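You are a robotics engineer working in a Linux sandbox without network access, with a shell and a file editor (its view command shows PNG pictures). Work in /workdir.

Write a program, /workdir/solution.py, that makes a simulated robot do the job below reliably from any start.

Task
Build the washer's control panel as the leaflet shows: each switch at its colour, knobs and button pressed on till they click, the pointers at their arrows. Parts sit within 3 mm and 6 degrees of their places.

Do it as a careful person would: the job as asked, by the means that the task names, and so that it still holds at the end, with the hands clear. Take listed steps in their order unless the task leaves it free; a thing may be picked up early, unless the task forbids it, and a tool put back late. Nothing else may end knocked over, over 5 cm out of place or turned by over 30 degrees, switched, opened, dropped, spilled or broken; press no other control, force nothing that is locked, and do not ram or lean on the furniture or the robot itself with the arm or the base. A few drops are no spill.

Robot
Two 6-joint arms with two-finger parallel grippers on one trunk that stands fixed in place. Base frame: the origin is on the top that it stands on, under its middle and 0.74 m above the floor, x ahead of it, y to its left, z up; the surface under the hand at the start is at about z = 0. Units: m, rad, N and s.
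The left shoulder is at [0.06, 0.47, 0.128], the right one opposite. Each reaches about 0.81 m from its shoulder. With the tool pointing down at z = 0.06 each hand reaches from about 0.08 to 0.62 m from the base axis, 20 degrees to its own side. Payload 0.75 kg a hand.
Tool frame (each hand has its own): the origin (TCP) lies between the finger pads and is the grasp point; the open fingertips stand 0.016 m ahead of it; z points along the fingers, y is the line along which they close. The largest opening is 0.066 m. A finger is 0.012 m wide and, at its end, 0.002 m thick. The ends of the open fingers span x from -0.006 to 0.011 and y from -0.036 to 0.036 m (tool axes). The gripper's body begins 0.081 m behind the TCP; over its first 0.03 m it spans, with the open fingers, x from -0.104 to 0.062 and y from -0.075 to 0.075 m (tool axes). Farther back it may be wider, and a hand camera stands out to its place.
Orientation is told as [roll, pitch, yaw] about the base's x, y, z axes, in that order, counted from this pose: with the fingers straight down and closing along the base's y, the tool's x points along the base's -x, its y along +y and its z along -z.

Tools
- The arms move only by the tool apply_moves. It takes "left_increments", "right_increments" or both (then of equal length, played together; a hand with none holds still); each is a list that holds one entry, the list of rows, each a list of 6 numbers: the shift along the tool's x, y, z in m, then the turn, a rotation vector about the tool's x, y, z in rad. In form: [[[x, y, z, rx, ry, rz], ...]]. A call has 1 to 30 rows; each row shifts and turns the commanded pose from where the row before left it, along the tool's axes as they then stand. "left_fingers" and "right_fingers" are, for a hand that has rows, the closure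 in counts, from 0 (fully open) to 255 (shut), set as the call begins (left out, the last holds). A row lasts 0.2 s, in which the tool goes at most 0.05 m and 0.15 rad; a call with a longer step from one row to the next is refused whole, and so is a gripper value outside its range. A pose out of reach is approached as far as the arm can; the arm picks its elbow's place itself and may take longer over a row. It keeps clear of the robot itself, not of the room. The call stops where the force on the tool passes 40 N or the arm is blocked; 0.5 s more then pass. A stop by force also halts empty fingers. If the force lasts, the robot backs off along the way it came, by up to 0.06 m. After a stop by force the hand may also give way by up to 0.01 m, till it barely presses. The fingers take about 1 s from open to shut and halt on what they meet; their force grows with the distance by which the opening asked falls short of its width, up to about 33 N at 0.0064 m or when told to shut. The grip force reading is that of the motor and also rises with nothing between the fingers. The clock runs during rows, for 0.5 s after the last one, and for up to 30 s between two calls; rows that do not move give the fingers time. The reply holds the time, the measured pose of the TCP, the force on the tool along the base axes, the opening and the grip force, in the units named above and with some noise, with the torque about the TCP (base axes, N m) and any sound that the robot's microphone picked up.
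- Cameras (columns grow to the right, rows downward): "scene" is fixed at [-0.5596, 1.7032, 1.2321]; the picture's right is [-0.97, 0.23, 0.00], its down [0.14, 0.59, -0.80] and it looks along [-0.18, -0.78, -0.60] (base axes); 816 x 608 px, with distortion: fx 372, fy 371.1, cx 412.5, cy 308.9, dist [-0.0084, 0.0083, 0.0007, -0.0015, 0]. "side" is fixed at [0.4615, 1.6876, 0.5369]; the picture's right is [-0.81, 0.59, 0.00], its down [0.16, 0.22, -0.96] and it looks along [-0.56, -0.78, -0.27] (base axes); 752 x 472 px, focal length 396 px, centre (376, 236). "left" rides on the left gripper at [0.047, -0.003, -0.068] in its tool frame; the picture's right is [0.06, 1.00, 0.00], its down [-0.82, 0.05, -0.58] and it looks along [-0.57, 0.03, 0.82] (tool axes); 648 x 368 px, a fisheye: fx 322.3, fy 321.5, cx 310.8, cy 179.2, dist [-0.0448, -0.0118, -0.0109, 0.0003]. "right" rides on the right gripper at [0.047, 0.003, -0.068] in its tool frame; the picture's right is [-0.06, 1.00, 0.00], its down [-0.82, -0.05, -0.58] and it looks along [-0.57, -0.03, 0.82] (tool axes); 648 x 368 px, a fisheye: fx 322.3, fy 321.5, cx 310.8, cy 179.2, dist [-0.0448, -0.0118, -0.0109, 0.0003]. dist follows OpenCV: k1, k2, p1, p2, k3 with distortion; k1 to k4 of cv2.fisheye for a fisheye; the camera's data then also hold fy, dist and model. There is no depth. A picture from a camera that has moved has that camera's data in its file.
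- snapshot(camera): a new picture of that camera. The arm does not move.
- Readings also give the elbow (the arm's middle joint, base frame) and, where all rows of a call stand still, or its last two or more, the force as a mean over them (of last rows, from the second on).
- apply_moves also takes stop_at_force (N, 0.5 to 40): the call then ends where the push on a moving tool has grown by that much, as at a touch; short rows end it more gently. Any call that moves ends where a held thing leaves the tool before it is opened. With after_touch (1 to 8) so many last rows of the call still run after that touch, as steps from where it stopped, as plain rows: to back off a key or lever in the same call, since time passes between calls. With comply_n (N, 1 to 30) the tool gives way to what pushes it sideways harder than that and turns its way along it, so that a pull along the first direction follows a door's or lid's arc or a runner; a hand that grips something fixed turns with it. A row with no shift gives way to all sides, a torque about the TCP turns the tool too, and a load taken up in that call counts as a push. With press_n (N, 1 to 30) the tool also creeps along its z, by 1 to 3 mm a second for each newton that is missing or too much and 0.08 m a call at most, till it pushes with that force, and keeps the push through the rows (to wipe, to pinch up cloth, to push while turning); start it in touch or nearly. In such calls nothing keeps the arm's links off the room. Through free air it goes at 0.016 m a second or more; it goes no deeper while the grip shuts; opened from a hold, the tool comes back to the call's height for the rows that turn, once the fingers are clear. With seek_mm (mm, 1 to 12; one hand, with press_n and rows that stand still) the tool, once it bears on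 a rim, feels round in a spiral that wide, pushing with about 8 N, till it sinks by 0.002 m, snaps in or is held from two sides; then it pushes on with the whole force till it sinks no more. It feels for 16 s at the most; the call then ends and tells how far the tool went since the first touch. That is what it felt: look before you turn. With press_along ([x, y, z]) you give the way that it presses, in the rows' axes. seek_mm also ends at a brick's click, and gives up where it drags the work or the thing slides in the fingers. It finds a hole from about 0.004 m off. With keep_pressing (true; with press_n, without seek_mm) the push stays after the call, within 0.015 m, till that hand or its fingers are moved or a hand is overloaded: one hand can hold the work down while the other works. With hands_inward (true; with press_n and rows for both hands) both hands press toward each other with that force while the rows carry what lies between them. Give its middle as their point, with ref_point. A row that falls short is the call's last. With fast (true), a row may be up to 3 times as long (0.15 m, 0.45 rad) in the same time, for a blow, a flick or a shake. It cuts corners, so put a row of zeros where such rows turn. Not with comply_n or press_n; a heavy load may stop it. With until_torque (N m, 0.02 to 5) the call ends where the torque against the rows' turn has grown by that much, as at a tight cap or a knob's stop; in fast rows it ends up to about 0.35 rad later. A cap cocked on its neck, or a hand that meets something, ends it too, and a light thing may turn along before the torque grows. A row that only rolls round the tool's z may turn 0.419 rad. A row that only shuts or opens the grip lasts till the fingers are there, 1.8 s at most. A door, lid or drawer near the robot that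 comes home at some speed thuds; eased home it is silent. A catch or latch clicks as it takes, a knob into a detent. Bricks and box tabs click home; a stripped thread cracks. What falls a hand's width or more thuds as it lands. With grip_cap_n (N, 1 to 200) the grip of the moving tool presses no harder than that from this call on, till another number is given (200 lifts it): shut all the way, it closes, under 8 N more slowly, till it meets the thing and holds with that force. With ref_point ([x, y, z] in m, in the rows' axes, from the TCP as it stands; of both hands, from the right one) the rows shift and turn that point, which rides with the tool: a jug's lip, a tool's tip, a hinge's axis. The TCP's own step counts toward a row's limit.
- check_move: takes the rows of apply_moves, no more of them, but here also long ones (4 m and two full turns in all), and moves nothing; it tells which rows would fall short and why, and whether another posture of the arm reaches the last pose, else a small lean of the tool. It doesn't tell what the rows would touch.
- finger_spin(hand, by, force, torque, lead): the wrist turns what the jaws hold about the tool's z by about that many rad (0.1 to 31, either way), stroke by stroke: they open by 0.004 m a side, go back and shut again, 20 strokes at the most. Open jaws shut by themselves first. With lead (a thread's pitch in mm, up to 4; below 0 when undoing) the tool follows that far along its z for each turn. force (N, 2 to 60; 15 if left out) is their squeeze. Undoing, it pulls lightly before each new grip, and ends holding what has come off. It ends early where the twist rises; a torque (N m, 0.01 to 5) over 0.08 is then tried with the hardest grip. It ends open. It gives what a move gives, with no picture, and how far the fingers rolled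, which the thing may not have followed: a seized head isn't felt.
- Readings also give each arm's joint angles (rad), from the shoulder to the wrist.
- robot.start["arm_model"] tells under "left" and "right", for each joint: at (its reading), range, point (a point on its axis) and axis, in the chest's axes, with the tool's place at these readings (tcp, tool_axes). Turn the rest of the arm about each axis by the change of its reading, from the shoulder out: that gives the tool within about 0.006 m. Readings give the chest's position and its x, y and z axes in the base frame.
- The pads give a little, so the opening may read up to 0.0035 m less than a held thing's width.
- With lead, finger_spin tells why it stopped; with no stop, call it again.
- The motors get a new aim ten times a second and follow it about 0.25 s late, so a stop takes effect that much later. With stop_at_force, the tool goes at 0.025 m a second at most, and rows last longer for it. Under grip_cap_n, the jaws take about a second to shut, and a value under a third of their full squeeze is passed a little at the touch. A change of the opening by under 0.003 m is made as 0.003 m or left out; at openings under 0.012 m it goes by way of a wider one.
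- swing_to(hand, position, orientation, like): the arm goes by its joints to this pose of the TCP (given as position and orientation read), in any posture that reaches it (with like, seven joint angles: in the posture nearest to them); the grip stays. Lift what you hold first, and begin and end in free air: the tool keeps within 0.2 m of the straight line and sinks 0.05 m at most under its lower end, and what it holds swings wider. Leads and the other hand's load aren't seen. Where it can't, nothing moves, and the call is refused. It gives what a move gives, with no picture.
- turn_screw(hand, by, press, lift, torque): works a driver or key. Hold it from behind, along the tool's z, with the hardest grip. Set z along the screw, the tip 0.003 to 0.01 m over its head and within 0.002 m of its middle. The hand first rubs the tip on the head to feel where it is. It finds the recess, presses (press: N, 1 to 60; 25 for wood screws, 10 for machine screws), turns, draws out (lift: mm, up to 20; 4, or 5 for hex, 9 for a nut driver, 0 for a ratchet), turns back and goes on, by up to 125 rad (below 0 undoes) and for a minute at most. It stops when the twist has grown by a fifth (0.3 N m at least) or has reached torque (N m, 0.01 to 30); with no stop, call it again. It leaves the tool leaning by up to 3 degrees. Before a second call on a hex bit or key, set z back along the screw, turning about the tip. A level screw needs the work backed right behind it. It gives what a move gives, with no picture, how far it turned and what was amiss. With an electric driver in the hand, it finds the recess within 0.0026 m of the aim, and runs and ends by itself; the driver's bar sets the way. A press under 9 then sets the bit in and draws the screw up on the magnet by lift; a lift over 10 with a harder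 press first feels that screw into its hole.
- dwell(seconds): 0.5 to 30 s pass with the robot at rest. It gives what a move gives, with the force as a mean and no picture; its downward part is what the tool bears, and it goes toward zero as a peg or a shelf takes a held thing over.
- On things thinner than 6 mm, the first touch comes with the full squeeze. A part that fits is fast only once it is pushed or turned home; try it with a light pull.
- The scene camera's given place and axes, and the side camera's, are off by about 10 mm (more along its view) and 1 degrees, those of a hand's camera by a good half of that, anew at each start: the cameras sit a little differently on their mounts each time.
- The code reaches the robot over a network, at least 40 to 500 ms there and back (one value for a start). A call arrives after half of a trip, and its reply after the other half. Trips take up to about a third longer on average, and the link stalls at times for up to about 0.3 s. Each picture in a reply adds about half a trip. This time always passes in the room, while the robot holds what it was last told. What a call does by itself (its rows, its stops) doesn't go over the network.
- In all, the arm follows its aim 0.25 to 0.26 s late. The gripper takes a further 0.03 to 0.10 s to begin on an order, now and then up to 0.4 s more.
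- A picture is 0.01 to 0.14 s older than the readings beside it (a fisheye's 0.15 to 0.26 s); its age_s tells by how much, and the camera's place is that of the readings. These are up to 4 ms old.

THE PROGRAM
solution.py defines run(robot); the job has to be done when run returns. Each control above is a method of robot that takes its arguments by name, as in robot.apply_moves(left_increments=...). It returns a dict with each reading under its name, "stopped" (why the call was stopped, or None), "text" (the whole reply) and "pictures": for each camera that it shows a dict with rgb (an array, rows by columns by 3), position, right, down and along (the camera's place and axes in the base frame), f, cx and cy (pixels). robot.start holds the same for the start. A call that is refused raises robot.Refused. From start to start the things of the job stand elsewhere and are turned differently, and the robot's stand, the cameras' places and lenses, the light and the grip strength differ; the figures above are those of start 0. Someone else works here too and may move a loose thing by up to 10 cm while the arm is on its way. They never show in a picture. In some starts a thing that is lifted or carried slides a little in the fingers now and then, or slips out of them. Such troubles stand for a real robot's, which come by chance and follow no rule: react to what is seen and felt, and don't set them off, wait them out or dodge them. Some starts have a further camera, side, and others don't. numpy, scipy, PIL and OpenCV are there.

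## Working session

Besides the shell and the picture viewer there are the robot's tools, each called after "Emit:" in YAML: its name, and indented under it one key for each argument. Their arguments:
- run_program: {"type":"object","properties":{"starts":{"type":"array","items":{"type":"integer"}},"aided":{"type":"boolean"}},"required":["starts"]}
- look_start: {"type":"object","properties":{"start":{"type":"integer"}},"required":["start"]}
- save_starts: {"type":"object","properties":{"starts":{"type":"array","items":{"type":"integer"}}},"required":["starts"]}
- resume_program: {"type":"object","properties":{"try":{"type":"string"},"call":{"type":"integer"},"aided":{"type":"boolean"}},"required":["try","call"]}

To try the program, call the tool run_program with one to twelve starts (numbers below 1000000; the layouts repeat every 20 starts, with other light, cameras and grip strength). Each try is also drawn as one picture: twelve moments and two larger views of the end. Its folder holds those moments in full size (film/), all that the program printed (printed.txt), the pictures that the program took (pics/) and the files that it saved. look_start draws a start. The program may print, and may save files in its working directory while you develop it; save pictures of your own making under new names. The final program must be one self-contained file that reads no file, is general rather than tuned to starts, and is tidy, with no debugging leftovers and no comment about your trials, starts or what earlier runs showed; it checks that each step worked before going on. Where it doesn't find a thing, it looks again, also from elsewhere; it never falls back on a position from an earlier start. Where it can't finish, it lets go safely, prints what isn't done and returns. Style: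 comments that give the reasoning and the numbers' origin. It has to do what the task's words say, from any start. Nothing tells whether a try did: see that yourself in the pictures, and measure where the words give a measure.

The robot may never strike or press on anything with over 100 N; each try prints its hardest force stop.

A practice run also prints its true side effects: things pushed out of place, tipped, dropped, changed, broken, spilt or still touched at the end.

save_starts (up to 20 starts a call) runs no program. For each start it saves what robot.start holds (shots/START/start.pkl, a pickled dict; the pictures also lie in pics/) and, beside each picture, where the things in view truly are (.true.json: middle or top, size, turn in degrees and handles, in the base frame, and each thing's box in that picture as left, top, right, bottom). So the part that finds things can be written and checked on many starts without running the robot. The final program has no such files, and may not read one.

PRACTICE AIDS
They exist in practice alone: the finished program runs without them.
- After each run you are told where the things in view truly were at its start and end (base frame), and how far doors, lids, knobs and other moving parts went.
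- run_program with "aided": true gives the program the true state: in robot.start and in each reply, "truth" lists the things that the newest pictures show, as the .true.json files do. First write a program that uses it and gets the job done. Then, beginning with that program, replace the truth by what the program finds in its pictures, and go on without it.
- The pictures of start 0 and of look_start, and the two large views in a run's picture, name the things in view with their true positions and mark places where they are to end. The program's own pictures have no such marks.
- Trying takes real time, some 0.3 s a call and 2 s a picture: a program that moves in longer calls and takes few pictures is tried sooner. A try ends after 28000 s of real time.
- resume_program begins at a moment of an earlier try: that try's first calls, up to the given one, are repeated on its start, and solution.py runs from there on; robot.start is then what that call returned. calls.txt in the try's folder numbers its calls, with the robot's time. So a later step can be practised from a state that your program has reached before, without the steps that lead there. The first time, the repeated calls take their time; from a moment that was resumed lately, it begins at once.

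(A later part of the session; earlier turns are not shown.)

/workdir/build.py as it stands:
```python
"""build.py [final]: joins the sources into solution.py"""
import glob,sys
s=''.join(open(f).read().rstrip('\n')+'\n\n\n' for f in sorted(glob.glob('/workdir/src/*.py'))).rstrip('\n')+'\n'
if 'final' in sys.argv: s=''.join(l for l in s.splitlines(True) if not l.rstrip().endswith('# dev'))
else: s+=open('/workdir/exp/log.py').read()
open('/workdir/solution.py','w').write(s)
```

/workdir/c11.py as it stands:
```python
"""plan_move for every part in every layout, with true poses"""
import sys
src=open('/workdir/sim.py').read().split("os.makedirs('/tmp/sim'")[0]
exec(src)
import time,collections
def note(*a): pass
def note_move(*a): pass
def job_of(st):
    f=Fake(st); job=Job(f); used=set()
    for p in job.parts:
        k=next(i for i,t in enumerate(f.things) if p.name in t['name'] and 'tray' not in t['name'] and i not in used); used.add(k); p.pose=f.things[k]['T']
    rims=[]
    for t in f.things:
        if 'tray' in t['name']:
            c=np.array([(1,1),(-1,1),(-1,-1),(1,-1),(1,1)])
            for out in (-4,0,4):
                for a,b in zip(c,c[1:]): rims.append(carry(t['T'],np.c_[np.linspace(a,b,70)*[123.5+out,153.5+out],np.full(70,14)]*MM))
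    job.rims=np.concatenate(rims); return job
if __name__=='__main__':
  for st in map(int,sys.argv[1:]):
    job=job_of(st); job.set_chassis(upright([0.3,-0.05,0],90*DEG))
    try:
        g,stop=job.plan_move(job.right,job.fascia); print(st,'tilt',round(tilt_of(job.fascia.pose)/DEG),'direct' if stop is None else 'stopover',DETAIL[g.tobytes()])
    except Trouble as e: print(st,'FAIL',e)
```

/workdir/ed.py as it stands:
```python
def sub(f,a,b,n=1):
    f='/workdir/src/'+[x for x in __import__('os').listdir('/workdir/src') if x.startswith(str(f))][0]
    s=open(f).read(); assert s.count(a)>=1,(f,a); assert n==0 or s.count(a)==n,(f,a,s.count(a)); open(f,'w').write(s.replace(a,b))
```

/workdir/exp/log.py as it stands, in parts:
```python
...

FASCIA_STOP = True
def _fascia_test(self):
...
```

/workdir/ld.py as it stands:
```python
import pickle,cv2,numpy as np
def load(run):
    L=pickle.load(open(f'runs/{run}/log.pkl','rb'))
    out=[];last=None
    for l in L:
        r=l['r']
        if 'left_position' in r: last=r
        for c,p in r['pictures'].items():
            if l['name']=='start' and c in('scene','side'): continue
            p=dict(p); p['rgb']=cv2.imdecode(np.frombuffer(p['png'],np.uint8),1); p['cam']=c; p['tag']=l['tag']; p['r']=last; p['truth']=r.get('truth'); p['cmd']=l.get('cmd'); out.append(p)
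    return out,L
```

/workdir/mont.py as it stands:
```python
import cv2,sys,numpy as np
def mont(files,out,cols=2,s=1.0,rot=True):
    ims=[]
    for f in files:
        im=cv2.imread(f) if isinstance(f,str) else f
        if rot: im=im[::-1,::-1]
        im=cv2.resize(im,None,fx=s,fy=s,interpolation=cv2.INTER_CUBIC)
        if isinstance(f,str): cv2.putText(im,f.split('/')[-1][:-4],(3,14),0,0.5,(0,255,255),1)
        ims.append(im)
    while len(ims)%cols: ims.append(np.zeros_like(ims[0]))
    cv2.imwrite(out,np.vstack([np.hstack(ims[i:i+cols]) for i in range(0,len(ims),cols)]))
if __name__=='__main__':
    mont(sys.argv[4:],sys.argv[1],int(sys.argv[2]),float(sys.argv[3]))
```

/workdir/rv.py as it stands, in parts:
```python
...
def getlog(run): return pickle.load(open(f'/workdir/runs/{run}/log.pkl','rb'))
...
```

```bash
cd /workdir && for s in 267 242; do echo == $s; sed -n '/PLACES/,$p' runs/017_start$s/notes.txt | cut -c1-190 | head -64; done
```

```text
== 267
[66 166] PLACES 55
[66 166] FORCED [ 280. -420.   14.] 21.81 0.00
[70 196] panel chassis w0.76 n350 [302 -26  -1] 179 err [ 1.4 -3.2 -0.5  0.1  0.  -0.5] tilt0
[70 196] FORCED [ 280. -420.   14.] 21.81 0.00
[76 211] hover fascia w0.89 n242 [ 326 -406   12] 22 err [ 0.2  5.6  2.4 12.7 -2.5 -0.4] tilt7
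[82 228]   at grasp [-0.2  0.7 -0.1 -0.4  0.8 -0.2]
[83 230]   closed 5.30 [-0.4  1.   0.2 -0.5  0.7 -0.2]
[89 242] RECOVER fascia [ 281.8 -420.8   42.5] 6.50
[98 257] searched fascia w0.87 n245 [ 285 -422   52] 30 err [-3.   6.   3.7 10.8 16.9  4. ] tilt19
[101 275] sight right 0.92 381.79
[101 275] calibrated 18 2 cost 47.98 [ 0.  -0.2  0.1 -0.7  1.1  1.6] [-1.6 -0.4  0.2  5.1  0.2  2.4]
[101 275] sighted chassis [301 -26   0] 180 err [ 1.7 -2.8 -0.2  0.   0.  -0.5] tilt0
[101 275] PLACES 82
[101 275] FORCED [ 399.5 -420.1   61.1] -14.79 19.05
[105 288] panel chassis w0.72 n298 [301 -26   0] 180 err [ 1.5 -3.4 -0.5  0.   0.  -0.5] tilt0
[105 288] FORCED [ 399.5 -420.1   61.1] -14.79 19.05
[110 302] hover fascia w0.87 n255 [ 285 -422   52] 30 err [-2.8  5.   3.3 11.2 16.8  3.8] tilt18
[116 319]   at grasp [0.4 0.5 1.  0.6 0.8 0.2]
[117 321]   closed 5.30 [ 0.1 -0.5  1.3  0.9  0.8  0. ]
[122 332]   z 45.05 [-0.3  0.  -1.4 -0.   0.2 -0.1] [0.4 0.7 3.2] 5.30 
[123 334]   z 43.05 [-0.5 -1.1 -1.  -0.2  0.2 -0.1] [1.1 0.1 3.6] 5.30 
[124 335]   z 41.05 [-0.7 -0.7 -0.9 -0.1  0.4 -0.1] [0.3 0.3 3.2] 5.30 
[125 337]   z 39.05 [-1.1 -0.9 -0.8 -0.1  0.3 -0. ] [ 0.7 -0.2  3.8] 5.30 
[126 339]   z 37.05 [-1.3 -0.9 -1.2 -0.1  0.4 -0. ] [-0.7 -0.1  2.7] 5.30 
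[127 341]   z 35.05 [-0.7 -0.6 -1.7 -0.1  0.4 -0. ] [-0.3  0.4  3. ] 5.30 
[128 342]   z 33.05 [-0.1 -0.1 -1.   0.1  0.3  0. ] [-0.9 -0.3  2.1] 5.30 
[129 344]   z 31.05 [-0.4 -0.2 -1.   0.   0.4  0. ] [0.9 0.1 3.1] 5.30 
[130 346]   z 29.05 [-0.8 -0.3 -1.2 -0.1  0.7 -0.1] [-0.8 -0.3  2.9] 5.30 
[131 348]   z 27.05 [-0.7 -0.3 -1.   0.   0.5 -0. ] [1.5 0.6 3.5] 5.30 
[132 349]   z 25.05 [-0.7 -0.2 -0.9 -0.1  0.6 -0. ] [-0.2  0.1  3.1] 5.30 
[133 351]   z 23.05 [-0.1 -0.1 -1.9 -0.1  0.8 -0.1] [0.1 0.1 2.3] 5.30 
[134 353]   z 21.05 [-0.9 -0.4 -0.4 -0.2  0.8 -0.1] [2.5 0.3 2.8] 5.30 
[135 354]   z 19.05 [-0.4  0.4 -1.1 -0.   0.9  0. ] [1.2 0.6 3.4] 5.30 
[136 356]   z 17.05 [-1.   0.3 -1.3 -0.1  1.3 -0.1] [-2.7 -0.2  2.7] 5.30 
[144 370] searched fascia w0.89 n335 [ 393 -432   10] -13 err [-2.3  4.8  2.9  8.5  1.9  0.4] tilt5
[144 370] grasp fascia cost/tilt/gap/rolls/stretch 0.85 [-1.9 -0. ] 5.56 [-2.8  1. ] [364.  490.3]
[148 391] panel chassis w0.90 n335 [302 -26   0] 180 err [ 1.  -3.4 -0.4  0.1  0.1 -0.5] tilt0
[148 391] grasp fascia cost/tilt/gap/rolls/stretch 0.85 [-1.9 -0.1] 5.56 [-2.8  1. ] [364.  490.6]
[154 406] hover fascia w0.87 n174 [ 393 -433   10] -13 err [-2.   4.4  3.   9.   1.6  0.3] tilt5
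[160 422]   at grasp [-0.   0.5  0.6  0.3 -0.2  0.1]
[161 424]   closed 5.30 [-0.3  0.1  1.   0.4 -0.2  0.1]
[168 442] held fascia w0.76 n87 [303 -24  66] 179 err [ 1.4 -2.5  0.2 -0.1  0.1  0.3] tilt0 [ 0.2  0.   0.8  0.1  0.  -0.1]
[170 446]   z 25.67 [ 0.3  0.1 -0.3  0.1 -0.2  0. ] [-2.8 -4.4  0.6] 5.30 
[171 448]   z 22.67 [ 0.  -0.4  1.8 -0.  -0.1  0.1] [0.5 1.4 3.6] 5.30 
[172 450]   z 19.67 [ 0.  -0.1  0.7 -0.  -0.1  0.1] [1.  1.9 3.7] 5.30 
[173 452]   z 16.67 [ 0.2  0.4  0.4 -0.  -0.1  0. ] [1.  1.8 3.9] 5.30 
[174 454]   z 13.84 [-0.2  0.1 -0.2  0.  -0.1 -0.1] [1.3 1.6 3.7] 5.30 
[175 455]   z 12.15 [ 0.3 -0.4 -0.8  0.1 -0.2 -0.2] [0.4 0.3 3. ] 5.30 
[176 457]   z 11.13 [-0.8  0.7 -0.5  0.4  0.1  0.2] [0.7 0.1 2.1] 5.30 
[177 459]   z 10.52 [ 0.4  0.6 -1.8  0.4 -0.2 -0.2] [-2.9 -6.1  0.1] 5.30 
[178 461]   z 10.16 [-0.6 -0.5  0.5  0.4  0.1  0.2] [ 2.7  4.3 -4.5] 5.30 
[179 462]   z 9.86 [ 1.   1.1 -1.2  0.7 -0.3 -0.4] [1.4 2.4 2.1] 5.30 
[180 464]   z 9.56 [-0.2 -1.3  0.1 -0.   0.1  0.1] [ 1.   1.7 -5.3] 5.30 
[181 466]   z 9.26 [-0.3  0.1 -0.2  0.2  0.   0.1] [0.4 1.  2.5] 5.30 
[182 467]   z 7.26 [ 0.4 -1.2 -0.1  0.  -0.1  0. ] [0.7 0.6 2. ] 5.30 
[183 469]   z 5.26 [-0.3 -0.5  1.6  0.1  0.1 -0. ] [-3.  -5.9  1.2] 5.30 
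[184 471]   z 3.26 [-0.4 -0.2  2.2  0.1  0.1 -0. ] [1.8 2.6 9. ] 5.30 
[185 473]   z 1.26 [-0.5 -0.2  3.8  0.   0.1 -0. ] [-0.9 -2.1  8.4] 5.40 
[186 474]   z 2.06 [-2.5 -0.1  2.9  0.   0.1 -0. ] [ 0.7 -0.8  7.3] 5.40 
[187 476]   z 2.06 [ 0.  -1.1  1.5  0.4 -0.  -0. ] [-1.6 -3.3  0.1] 5.30 
[188 478]   z 2.06 [ 1.7 -0.4  0.6  0.2  0.4  0. ] [-1.1  0.3  3.2] 5.30 
[188 478]   wriggled 5.45
[189 480]   z 0.06 [-0.2 -0.   1.   0.2  0.4 -0.2] [-0.4 -0.2  3.2] 5.30 
[190 482]   z -1.94 [-0.2 -0.5  2.3 -0.1  0.3 -0.1] [1.2 2.7 8.8] 5.30 
== 242
[64 136] PLACES 20
[64 136] FORCED [ 280. -420.   14.] 0.51 0.00
[68 165] panel chassis w0.92 n391 [296 -64   0] 5 err [ 0.4  1.7 -0.2  0.   0.1  0.5] tilt0
[68 165] FORCED [ 280. -420.   14.] 0.51 0.00
[73 173] hover fascia w0.90 n270 [ 335 -379   13] 0 err [ 2.7  1.6 -1.4  0.  -0.2  0.3] tilt0
[79 188]   at grasp [-0.8 -0.2  0.1 -0.1  0.7 -0.2]
[80 190]   closed 5.40 [-0.6 -0.2  0.4 -0.1  0.7 -0.2]
[86 199] RECOVER fascia [ 281.4 -419.2   43. ] 6.50
[95 212] searched fascia w0.87 n248 [ 281 -422   49] -1 err [-0.1  3.2 -0.8 10.1 13.7  3.4] tilt15
[98 223] sight right 0.91 455.23
[98 223] calibrated 17 2 cost 50.76 [ 1.2  0.4 -0.6 -3.2  0.1  0.4] [ 1.2 -0.   0.1 -2.2 -1.  -4. ]
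[98 223] sighted chassis [296 -64   0] 5 err [0.2 1.8 0.1 0.  0.  0.6] tilt0
[98 223] PLACES 29
[98 223] FORCED [ 359.7 -419.8   51.3] -46.43 14.84
[102 232] panel chassis w0.90 n350 [297 -65   0] 5 err [ 1.1  1.  -0.4  0.  -0.1  0.6] tilt0
[102 232] FORCED [ 359.7 -419.8   51.3] -46.43 14.84
[106 239] hover fascia w0.86 n241 [ 281 -422   50] -2 err [-0.3  3.   0.  11.8 14.2  2.2] tilt15
[112 254]   at grasp [-0.2 -0.1  0.3  0.6  0.6  0.1]
[113 256]   closed 5.40 [-0.1 -0.1  0.9  0.6  0.7  0.1]
[118 264]   z 34.82 [ 0.3 -1.  -0.1 -0.1 -0.1 -0.2] [1.7 0.9 3.6] 5.40 
[119 266]   z 32.82 [-0.1 -0.1 -0.6 -0.1  0.2 -0. ] [-0.   0.5  3.6] 5.40 
[120 267]   z 30.82 [ 0.7 -0.6 -1.2 -0.4  0.2  0. ] [-1.   0.3  2.3] 5.40 
[121 269]   z 28.82 [-0.3 -0.5 -1.4 -0.5  0.6 -0.2] [-1.4 -0.2  1.6] 5.40 
[122 270]   z 26.82 [ 0.1 -0.4 -0.5 -0.4  0.5 -0.1] [ 0.3 -0.1  3.5] 5.40 
[123 272]   z 24.82 [-0.2  0.3  0.  -0.4  0.8  0. ] [0.3 0.4 3.9] 5.40 
[124 273]   z 22.82 [ 0.9 -0.8 -0.5 -0.9  0.8 -0. ] [-1.6  0.1  2.5] 5.40 
[125 274]   z 20.82 [ 0.  -0.7  1.4 -0.9  0.8 -0. ] [ 5.6  0.4 -2.7] 5.40 
[126 276]   z 18.82 [ 0.2 -0.2 -0.9 -0.7  0.9 -0.3] [2.3 0.1 3.6] 5.40 
[127 277]   z 16.82 [-0.4 -0.5  0.8 -0.7  1.  -0.2] [ 7.3  0.8 -2.4] 5.40 
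[128 279]   z 14.82 [ 0.2 -0.1  0.6 -0.6  0.7 -0.2] [2.1 0.2 4.1] 5.40 
[129 280]   z 12.82 [ 0.1  0.3  0.2 -0.6  0.7 -0.2] [ 1.9 -0.8  4.1] 5.40 
[130 281]   z 10.82 [ 0.1 -0.2 -0.2 -0.7  0.7 -0.2] [1.5 0.5 3.8] 5.40 
[131 283]   z 8.82 [ 0.1  0.3  0.1 -0.7  0.7 -0.2] [ 1.  -0.5  4. ] 5.40 
[132 284]   z 6.82 [ 0.5  0.3  0.6 -0.6  0.7 -0.1] [1.5 0.8 4.1] 5.40 
[140 297] searched fascia w0.91 n344 [ 355 -419   12] -53 err [-0.2  4.6 -1.2  4.7  1.2  0.3] tilt2
[140 297] grasp fascia cost/tilt/gap/rolls/stretch 0.28 [7.8 9.1] 8.75 [-1.7 -1.9] [330.8 499.2]
[145 320] panel chassis w0.83 n322 [296 -65   0] 5 err [-0.   1.5 -0.4  0.   0.1  0.8] tilt0
[145 320] grasp fascia cost/tilt/gap/rolls/stretch 0.28 [7.8 8.9] 8.75 [-1.7 -1.9] [330.8 499.4]
[150 328] hover fascia w0.87 n174 [ 355 -419   12] -53 err [-0.2  4.5 -1.1  4.6  1.4  0.2] tilt2
[156 342]   at grasp [ 0.6 -1.1 -0.3 -0.3 -0.7  0.3]
[157 344]   closed 5.40 [ 0.5 -0.9 -0.1 -0.4 -0.6 -0.2]
[161 351] held fascia w0.77 n67 [296 -67  60] 5 err [-0.2  1.  -0.7  0.5 -0.6  0.9] tilt1 [-0.2 -0.1 -4.8 -0.1 -0.7  0.1]
[163 354]   z 19.81 [ 0.3 -0.6 -0.2 -0.2 -0.2 -0.3] [0.6 2.5 4.1] 5.40 
[164 355]   z 16.81 [ 0.8 -0.4 -0.1 -0.4 -0.1  0.1] [-0.5 -0.1  2.8] 5.40 
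[165 357]   z 13.92 [ 0.2 -0.6 -0.2 -0.5  0.  -0.5] [-0.5 -1.5  2.8] 5.40 
[166 358]   z 12.19 [-1.   1.3 -1.2  0.   0.3  0. ] [1.4 3.1 3. ] 5.40 
[167 360]   z 11.15 [-0.9 -0.9 -0.9 -0.6  0.3  0.1] [-1.7 -2.8  1. ] 5.40 
[168 361]   z 10.53 [ 1.7  0.1  0.4 -0.1 -0.4 -0.2] [-0.2  0.2 -5.8] 5.40 
[169 362]   z 10.15 [-0.5  0.   0.4 -0.2  0.4  0.3] [-0.6 -0.9  1.2] 5.40 
[170 364]   z 9.85 [ 0.2 -0.4 -1.  -0.2  0.  -0.1] [1.2 3.5 3.4] 5.40 
[171 365]   z 9.55 [-0.2  0.8  1.  -0.   0.2 -0.2] [ 1.9  4.3 -5. ] 5.40 
[172 367]   z 9.25 [-0.2 -0.7 -0.4 -0.3  0.2  0.1] [1.7 3.7 3.5] 5.40 
[173 368]   z 8.95 [ 0.6  0.1  1.8 -0.2  0.   0.1] [-0.8 -2.2 -6.1] 5.40 
[174 369]   z 8.65 [ 0.4  0.4  1.4 -0.2  0.   0.1] [0.  0.5 2.8] 5.40 
[175 371]   z 6.65 [ 0.3  0.5  1.2 -0.2  0.1  0.1] [-0.3 -0.5  3.1] 5.40 
[176 372]   z 4.65 [ 0.6  0.3  1.3 -0.2  0.1  0.1] [0.9 3.1 4. ] 5.40 
[177 374]   z 2.65 [ 0.4  0.1 -0.2 -0.4  0.3  0.1] [-0.5 -1.   3. ] 5.40 
[178 375]   z 0.65 [ 0.4  0.3  1.3 -0.4  0.3 -0. ] [0.6 0.9 3.8] 5.40 
[179 376]   z -1.35 [ 0.3  0.2  1.9 -0.6  0.3 -0. ] [-1.1 -2.1  3.3] 5.40 
[180 378]   z -3.35 [ 0.4  0.3  3.5 -0.4  0.3  0. ] [-0.6 -0.8  6.2] 5.40 
[186 387] CONFIRM fascia w0.85 n165 [297 -64  34] 5 err [-0.3  1.2 -0.9  0.5  0.1  0.6] tilt0 [ 0.7  0.7  0.1  0.4 -0.  -0.1]
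[188 397] real 840.34 cpu 88.59
```

```bash
cd /workdir && grep -c . /tmp/c12_b.txt; grep "FAIL\|refused" /tmp/c12_b.txt | cut -c1-260
```

```text
39
```

```bash
cd /workdir && ls runs/017_start242/film runs/017_start242/pics | head -60; python3 - <<'E'
from rv import *
ims=[]
for run,idx in (('017_start242',(95,106)),('017_start267',(98,110))):
    L=getlog(run)
    for i in idx:
        p=L[i]['r']['pictures']['right']; ims.append(cv2.imdecode(np.frombuffer(p['png'],np.uint8),1)[...,::-1])
cv2.imwrite('v/a.png',np.vstack([np.hstack(ims[:2]),np.hstack(ims[2:])]))
E
```

```text
runs/017_start242/film:
00_0s.png
01_19s.png
02_45s.png
03_68s.png
04_84s.png
05_103s.png
06_161s.png
07_193s.png
08_234s.png
09_276s.png
10_344s.png
11_397s.png

runs/017_start242/pics:
000_left.json
000_left.png
000_right.json
000_right.png
000_scene.json
000_scene.png
000_side.json
000_side.png
004_left.json
004_left.png
006_left.json
006_left.png
008_left.json
008_left.png
011_left.json
011_left.png
015_left.json
015_left.png
019_left.json
019_left.png
024_left.json
024_left.png
028_left.json
028_left.png
033_left.json
033_left.png
038_left.json
038_left.png
043_right.json
043_right.png
046_right.json
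046_right.png
048_right.json
048_right.png
051_right.json
051_right.png
058_right.json
058_right.png
062_right.json
062_right.png
068_right.json
068_right.png
073_right.json
073_right.png
079_right.json
```

View /workdir/v/a.png

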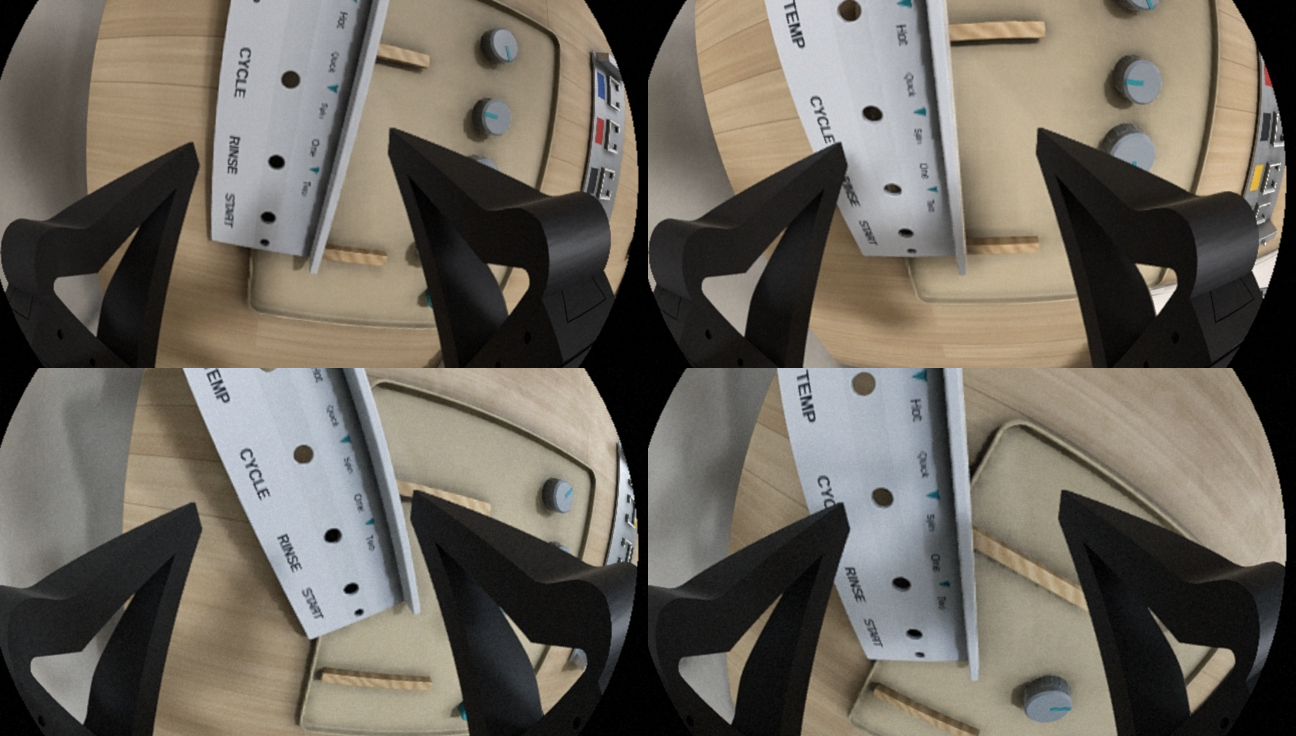

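```bash
cd /workdir && python3 - <<'E'
import cv2,numpy as np,glob,json
from lib import *
out=[]
for f in ('runs/017_start242/film/08_234s.png',sorted(glob.glob('runs/017_start267/film/*'))[7],'runs/017_start242/pics/000_side.png','start0/pics/000_side.png'):
    im=cv2.imread(f); print(f,im.shape); out.append(cv2.resize(im,(816,608)))
cv2.imwrite('v/a.png',np.vstack([np.hstack(out[:2]),np.hstack(out[2:])]))
E
ls runs/017_start267/film
```

```text
runs/017_start242/film/08_234s.png (400, 640, 3)
runs/017_start267/film/07_223s.png (400, 640, 3)
runs/017_start242/pics/000_side.png (472, 752, 3)
start0/pics/000_side.png (472, 752, 3)
00_0s.png
01_27s.png
02_47s.png
03_74s.png
04_94s.png
05_126s.png
06_161s.png
07_223s.png
08_272s.png
09_348s.png
10_413s.png
11_498s.png
```

View /workdir/v/a.png

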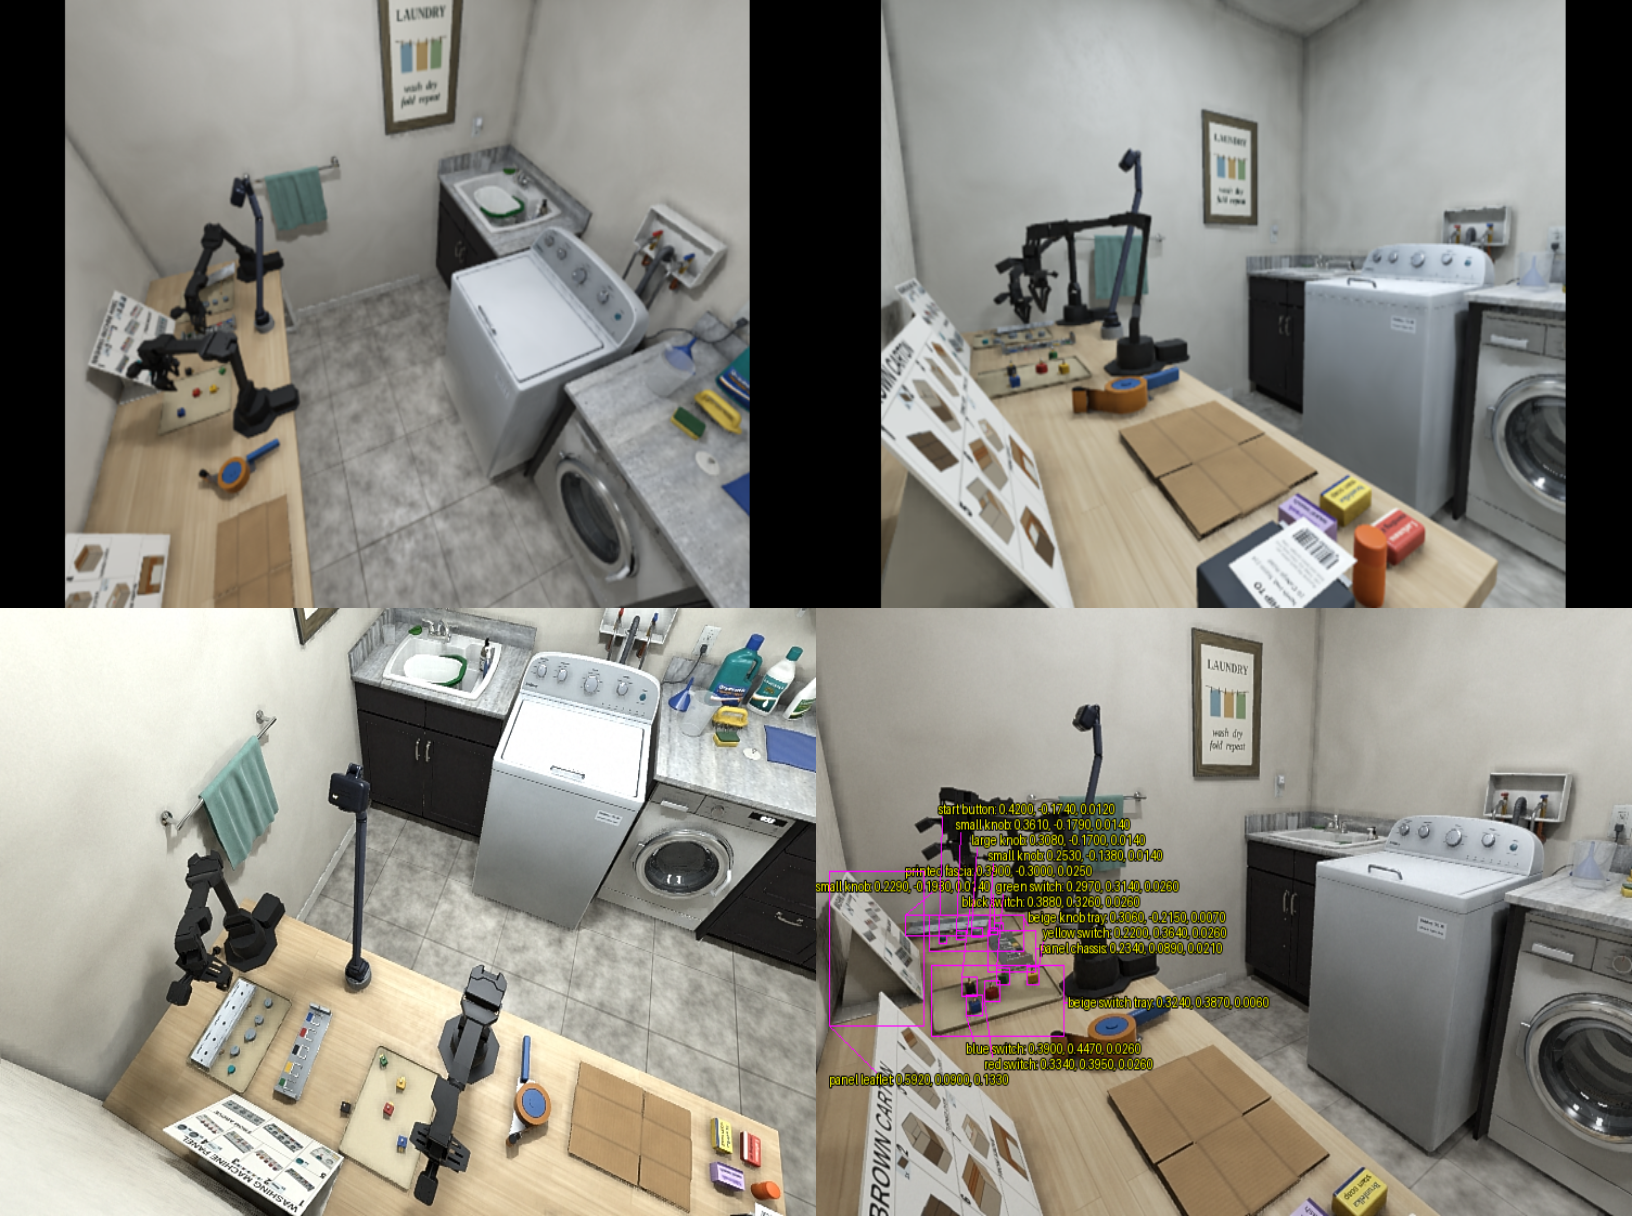

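```bash
cd /workdir && python3 - <<'E'
from ed import sub
sub(80,'''    feet = [0.06 * ring + [0.06, y, z] for y in (-0.47, 0.47) for z in np.arange(0, 0.2, 0.02)]
''','''    feet = [(0.1 if z < 0.09 else 0.06) * ring + [0.06, y, z] for y in (-0.47, 0.47) for z in np.arange(0, 0.2, 0.02)]
''')
E
sed -i 's/^FASCIA_STOP = True/FASCIA_STOP = False/' exp/log.py; python3 build.py; pkill -f c12.py; cp solution.py /tmp/sol_c12.py; grep "FAIL\|refused" /tmp/c12_b.txt | cut -c1-260; python3 c11.py $(seq 0 19) | cut -c1-60
(nohup python3 c12.py 1050 200 > /tmp/c12_b.txt 2>&1 &); (nohup python3 c12.py 130 200 > /tmp/c12_a.txt 2>&1 &)
```

```text
0 tilt 0 direct (np.float64(0.3279407478614679), array([0., 
1 tilt 1 direct (np.float64(0.5883302110262416), array([0., 
2 tilt 0 direct (np.float64(0.11004827667311534), array([0.,
3 tilt 14 direct (np.float64(1.8924068069642876), array([8.7
4 tilt 0 direct (np.float64(0.14806300789787752), array([0.,
5 tilt 2 direct (np.float64(0.14802614380516388), array([0.,
6 tilt 0 direct (np.float64(0.08597149484254732), array([0.,
7 tilt 7 direct (np.float64(5.923437516840691), array([0., 0
8 tilt 0 direct (np.float64(0.15227714327598912), array([0.,
9 tilt 0 direct (np.float64(0.091538638414709), array([0., 0
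10 tilt 0 direct (np.float64(0.1082339908121411), array([0.,
11 tilt 0 direct (np.float64(0.1435281123217433), array([0.,
12 tilt 0 direct (np.float64(0.1535597149353909), array([0.,
13 tilt 0 direct (np.float64(0.1360032872380245), array([0.,
14 tilt 9 direct (np.float64(1.3678835116252215), array([16.
15 tilt 22 direct (np.float64(3.791463237260262), array([0.,
16 tilt 0 direct (np.float64(0.44716705342296215), array([0.
17 tilt 0 direct (np.float64(0.06514474261662481), array([0.
18 tilt 0 direct (np.float64(0.49309482755353484), array([9.
19 tilt 0 direct (np.float64(0.3131536893468138), array([0.,
```

```bash
cd /workdir && cat src/20_shapes.py src/25_parts.py | sed -n 1,262p
```

```text
# ---------------------------------------------------------------------------
# Shapes: what a part's edges look like from a given side
# ---------------------------------------------------------------------------

# A cue is a mix of the white-balanced red, green and blue that is greater inside a
# part than around it. The colours' mixes are near zero on wood, so shadows hardly show.
CUES = {
    "any": (0, 0, 0),
    "red": (0.9, -1.1, 0),
    "green": (-1.2, 1.2, 0),
    "blue": (-0.4, -0.4, 0.9),
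    "yellow": (0.35, 0.35, -0.95),
    "teal": (-1.0, 0.5, 0.5),
    "grey": (-1.3, -0.3, 2.0),
    "beige": (-4.0, 6.8, -2.8),
    "black": (-0.33, -0.34, -0.33),
    "white": (0.33, 0.34, 0.33),
}
CUE_INDEX = {name: index for index, name in enumerate(CUES)}
CUE_MIX = np.array(list(CUES.values()), np.float32)


class Shape:
    """Edge points with the two faces that meet there, and convex solids that hide things.

    Lengths are given in mm and kept in m. An edge counts where it is an outline (one of its
    faces is seen) and, if it is sharp, also where both are.
    """

    def __init__(self, spacing=1.5):
        self.spacing = spacing
        self.rows = []
        self.solids = []
        self.corners = np.zeros((0, 3))

    def point(self, place, face, other, cue, sharp):
        self.rows.append([*place, *unit(face), *unit(other), CUE_INDEX[cue], sharp])

    def edge(self, start, end, face, other, cue, sharp=True, count=None):
        start, end = np.array(start, float), np.array(end, float)
        length = np.linalg.norm(end - start)
        # Corners are blurred round, so the points keep 0.8 mm away from them.
        spare = min(0.8 / length, 0.4)
        count = count or max(2, round(length / self.spacing))
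        for share in np.linspace(spare, 1 - spare, count):
            self.point(start + share * (end - start), face, other, cue, sharp)

    def trace(self, corners, z, cue, count=None):
        """A line of edges on a level face, with the colour on its left."""
        for start, end in zip(corners, corners[1:]):
            out = 0.01 * unit([end[1] - start[1], start[0] - end[0], 0])
            self.edge([*start, z], [*end, z], Z + out, -Z + out, cue, count=count)

    def mark(self, corners, z, cue, count=None):
        """A flat patch of colour; its corners run anticlockwise."""
        self.trace(corners + corners[:1], z, cue, count)

    def spot(self, middle, radius, z, cue, count=16):
        """A round mark or hole in a top face."""
        for angle in np.arange(count) * 2 * np.pi / count:
            out = rot(Z * angle) @ X
            self.point([*middle, z] + radius * out, Z + 0.01 * out, -Z + 0.01 * out, cue, True)

    def solid(self, corners):
        corners = np.array(corners) * MM
        self.corners = np.concatenate([self.corners, corners])
        self.solids.append(np.unique(ConvexHull(corners).equations.round(7), axis=0))

    def block(self, low, high):
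        self.solid([[x, y, z] for x in (low[0], high[0]) for y in (low[1], high[1])
                    for z in (low[2], high[2])])

    def box(self, low, high, cue, foot=True, count=None):
        self.block(low, high)
        bounds = np.array([low, high], float)
        for along in range(3):
            first, second = (along + 1) % 3, (along + 2) % 3
            for i in (0, 1):
                for j in (0, 1):
                    ends = bounds.copy()
                    ends[:, first], ends[:, second] = bounds[i, first], bounds[j, second]
                    if foot or ends[:, 2].max() > low[2]:
                        self.edge(*ends, np.eye(3)[first] * (2 * i - 1),
                                  np.eye(3)[second] * (2 * j - 1), cue, count=count)

    def rim(self, middle, radius, z, face, cue, count, sharp=True):
        for angle in np.arange(count) * 2 * np.pi / count:
            out = rot(Z * angle) @ X
            self.point([*middle, z] + radius * out, out, face, cue, sharp)

    def barrel(self, middle, radii, heights, cue, count):
        """The side of an upright cylinder or cone, as 36 flats of which only the outline counts."""
        slope = (radii[0] - radii[1]) / (heights[1] - heights[0])
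        corners = []
        for angle in np.arange(36) * 10 * DEG:
            out = rot(Z * angle) @ X
            ends = [[*middle, z] + r * out for r, z in zip(radii, heights)]
            faces = [rot(Z * (angle + side * 5 * DEG)) @ [1, 0, slope] for side in (-1, 1)]
            if count:
                self.edge(*ends, *faces, cue, sharp=False, count=count)
            corners += ends
        self.solid(np.reshape(corners, (36, 2, 3))[::3].reshape(-1, 3))

    def bearing(self, load):
        """This shape with others standing on it (each with its offset in m), which hide some of it."""
        result = copy(self)
        result.solids = self.solids + [np.c_[planes[:, :3], planes[:, 3] - planes[:, :3] @ offset]
                                       for other, offset in load for planes in other.solids]
        return result

    def done(self):
        rows = np.array(self.rows).reshape(-1, 11)
        self.points, self.face, self.other = rows[:, :3] * MM, rows[:, 3:6], rows[:, 6:9]
        self.cue, self.sharp = rows[:, 9].astype(int), rows[:, 10] > 0
        self.tangent = unit(np.cross(self.face, self.other))
        self.outward = unit(self.face + self.other)
        return self


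def clearance(shape, pose, points):
    """How far the nearest of some points is from a shape's solids; below zero if it is inside."""
    points = carry(inverse(pose), points)
    return min((points @ planes[:, :3].T + planes[:, 3]).max(axis=1).min() for planes in shape.solids)


def hidden(eye, points, solids, grow):
    """Which points a convex solid, grown by so much, hides from the eye (all in one frame)."""
    result = np.zeros(len(points), bool)
    rays = points - eye
    for planes in solids:
        start = planes[:, :3] @ eye + planes[:, 3] - grow
        rate = rays @ planes[:, :3].T
        crossing = -start / np.where(np.abs(rate) < 1e-12, 1e-12, rate)
        enters = np.where(rate < 0, crossing, 0).max(axis=1)
        leaves = np.where(rate >= 0, crossing, 1).min(axis=1)
        result |= enters < np.minimum(leaves, 1)
    return result


# ---------------------------------------------------------------------------
# The parts, in mm, as measured from close views. Each frame lies under the middle of the part,
# z up and y toward the panel's back: the side of the terminals, the lip and the arrows.
# ---------------------------------------------------------------------------

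SLOTS = {"blue": -100, "red": -48, "black": 8, "yellow": 63, "green": 108}
PLATE_TOP, POCKET_TOP, WALL_TOP, PIN_X = 7, 15, 34, 132
SWITCH_TOP, SHAFT_TOP = 23.2, 43
FASCIA_TOP, LIP_Y, LIP_TOP = 3, 39, 20.4
# Radius, height and bevel of what goes on the shafts.
CAPS = {"small knob": (14.5, 20, 2), "large knob": (18.5, 20, 2), "button": (11, 16, 1.6)}


def switch_half_width(colour):
    return 9.8 if colour == "green" else 13.85


def chassis_shape():
    shape = Shape()
    for colour, x in SLOTS.items():
        half = switch_half_width(colour) + 0.4
        shape.mark([(x - half, -39.9), (x + half, -39.9), (x + half, -22), (x - half, -22)],
                   PLATE_TOP, colour, count=12)
        # The pocket's walls shine along their tops; the back wall has a gap for the terminals.
        half += 3.4
        shape.trace([(x - 8, 15.7), (x - half, 15.7), (x - half, -15.7), (x + half, -15.7),
                     (x + half, 15.7), (x + 8, 15.7)], POCKET_TOP, "white")
        shape.block((x - half, -15.7, PLATE_TOP), (x + half, 15.7, POCKET_TOP))
    for side in (-1, 1):
        shape.edge((-136, side * 45.8, PLATE_TOP), (136, side * 45.8, PLATE_TOP), Z, side * Y, "grey", count=80)
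        near, far = sorted([side * 127.3, side * 137.7])
        shape.box((near, -39.7, PLATE_TOP), (far, 39.7, WALL_TOP), "grey", foot=False, count=16)
        shape.barrel((side * PIN_X, 0), (3, 3), (WALL_TOP + 1, 40), "any", 4)
    return shape.done()


def switch_shape(colour):
    shape = Shape()
    half = switch_half_width(colour)
    shape.box((-half, -11.9, 0), (half, 11.9, SWITCH_TOP), colour, count=14)
    shape.barrel((0, 0), (4.45, 4.45), (SWITCH_TOP, 29.4), "any", 2)
    shape.rim((0, 0), 4.45, SWITCH_TOP, -Z, "any", 14, sharp=False)
    shape.barrel((0, 0), (2.95, 2.95), (30, SHAFT_TOP - 2), "any", 8)
    shape.rim((0, 0), 2.2, SHAFT_TOP - 0.3, Z, "any", 12, sharp=False)
    shape.trace([(6.2, 13), (6.2, 22.3), (-6.2, 22.3), (-6.2, 13)], 3.3, "yellow")
    return shape.done()


def fascia_shape():
    shape = Shape(spacing=3)
    for colour, x in SLOTS.items():
        shape.spot((x, 0), 5.6, FASCIA_TOP, "any", 12)
        if colour != "green":
            shape.mark([(x, 20.55), (x + 3.05, 27.85), (x - 3.05, 27.85)], FASCIA_TOP, "teal", count=3)
    end, front, back, lip = 139.8, -42.2, 41.8, 36.2
    for side in (-1, 1):
        x = side * end
        shape.spot((side * PIN_X, 0), 3.75, FASCIA_TOP, "any", 8)
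        shape.edge((x, front, FASCIA_TOP), (x, lip, FASCIA_TOP), Z, side * X, "grey", sharp=False)
        shape.edge((x, front, 0), (x, back, 0), -Z, side * X, "grey", sharp=False)
        shape.edge((x, lip, FASCIA_TOP), (x, lip, LIP_TOP), -Y, side * X, "grey", sharp=False)
        shape.edge((x, back, 0), (x, back, LIP_TOP), Y, side * X, "grey", sharp=False)
    for y, z, face, other in [(front, FASCIA_TOP, Z, -Y), (front, 0, -Z, -Y), (lip, LIP_TOP, Z, -Y),
                              (back, LIP_TOP, Z, Y), (back, 0, -Z, Y)]:
        shape.edge((-end, y, z), (end, y, z), face, other, "grey", sharp=z == LIP_TOP)
    shape.block((-end, front, 0), (end, back, FASCIA_TOP))
    shape.block((-end, lip, 0), (end, back, LIP_TOP))
    return shape.done()


def cap_shape(kind, cue):
    shape = Shape()
    radius, height, bevel = CAPS[kind]
    shape.barrel((0, 0), (radius, radius), (0, height - bevel), cue, 10)
    shape.barrel((0, 0), (radius, radius - bevel), (height - bevel, height), cue, 0)
    for angle in np.arange(60) * 6 * DEG:
        out = rot(Z * angle) @ X
        shape.point(radius * out, out, -Z, cue, True)
        shape.point(radius * out + (height - bevel) * Z, out, out + Z, cue, True)
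        # The button's top is rounded into its bevel.
        shape.point((radius - bevel) * out + height * Z, out + Z, Z, cue, kind != "button")
    if kind != "button":
        shape.mark([(-1.55, 1), (1.55, 1), (1.55, radius - 1), (-1.55, radius - 1)], height + 0.3, "teal")
    return shape.done()


def fingers_shape(width):
    """The fingers in the tool frame: the edges that the hand's camera sees of them, and their bulk."""
    shape = Shape()
    for side in (-1, 1):
        def place(x, y, z):
            return np.array([x - 0.7, side * (width / MM / 2 + y), z])

        for start, end, out, count in [((-1, -0.26, 16), (9, -0.26, 16), Z, 10),
                                       ((-0.93, 0, 16), (-18.3, 4.63, -34), -side * Y, 30),
                                       ((9.26, 2.25, 16), (16.4, 16.85, -19), X + side * Y + Z, 25)]:
            start, end = place(*start), place(*end)
            along, toward = unit(end - start), np.array([47, 0, -68]) - start
            toward = unit(toward - along * (toward @ along))
            aside = np.cross(along, toward)
            aside *= 0.01 * np.sign(aside @ out)
            shape.edge(start, end, toward + aside, -toward + aside, "black", count=count)
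        shape.solid([place(*corner) for corner in [
            (-1, -0.3, 16), (9.3, -0.3, 16), (9.3, 2.3, 16), (-1, 2.3, 16), (-30, 7.5, -68), (18, 5, -40),
            (20, 24, -36), (10, 45, -75), (-30, 45, -75)]])
        shape.solid([place(x, y, z) for y in (4, 26)
                     for x, z in [(10, -36), (21, -39), (25, -44), (25, -52), (20, -60), (10, -75)]])
    return shape.done()


@lru_cache
def hand_shape(width):
    """All of the hand that could bump into something, in the tool frame."""
    shape = fingers_shape(width)
    shape.block((-104, -75, -111), (62, 75, -81))
    shape.block((-125, -75, -160), (75, 75, -111))
    # The camera's housing, taken as 40 mm across.
    shape.block((30, -24, -90), (66, 24, -56))
    return shape
```

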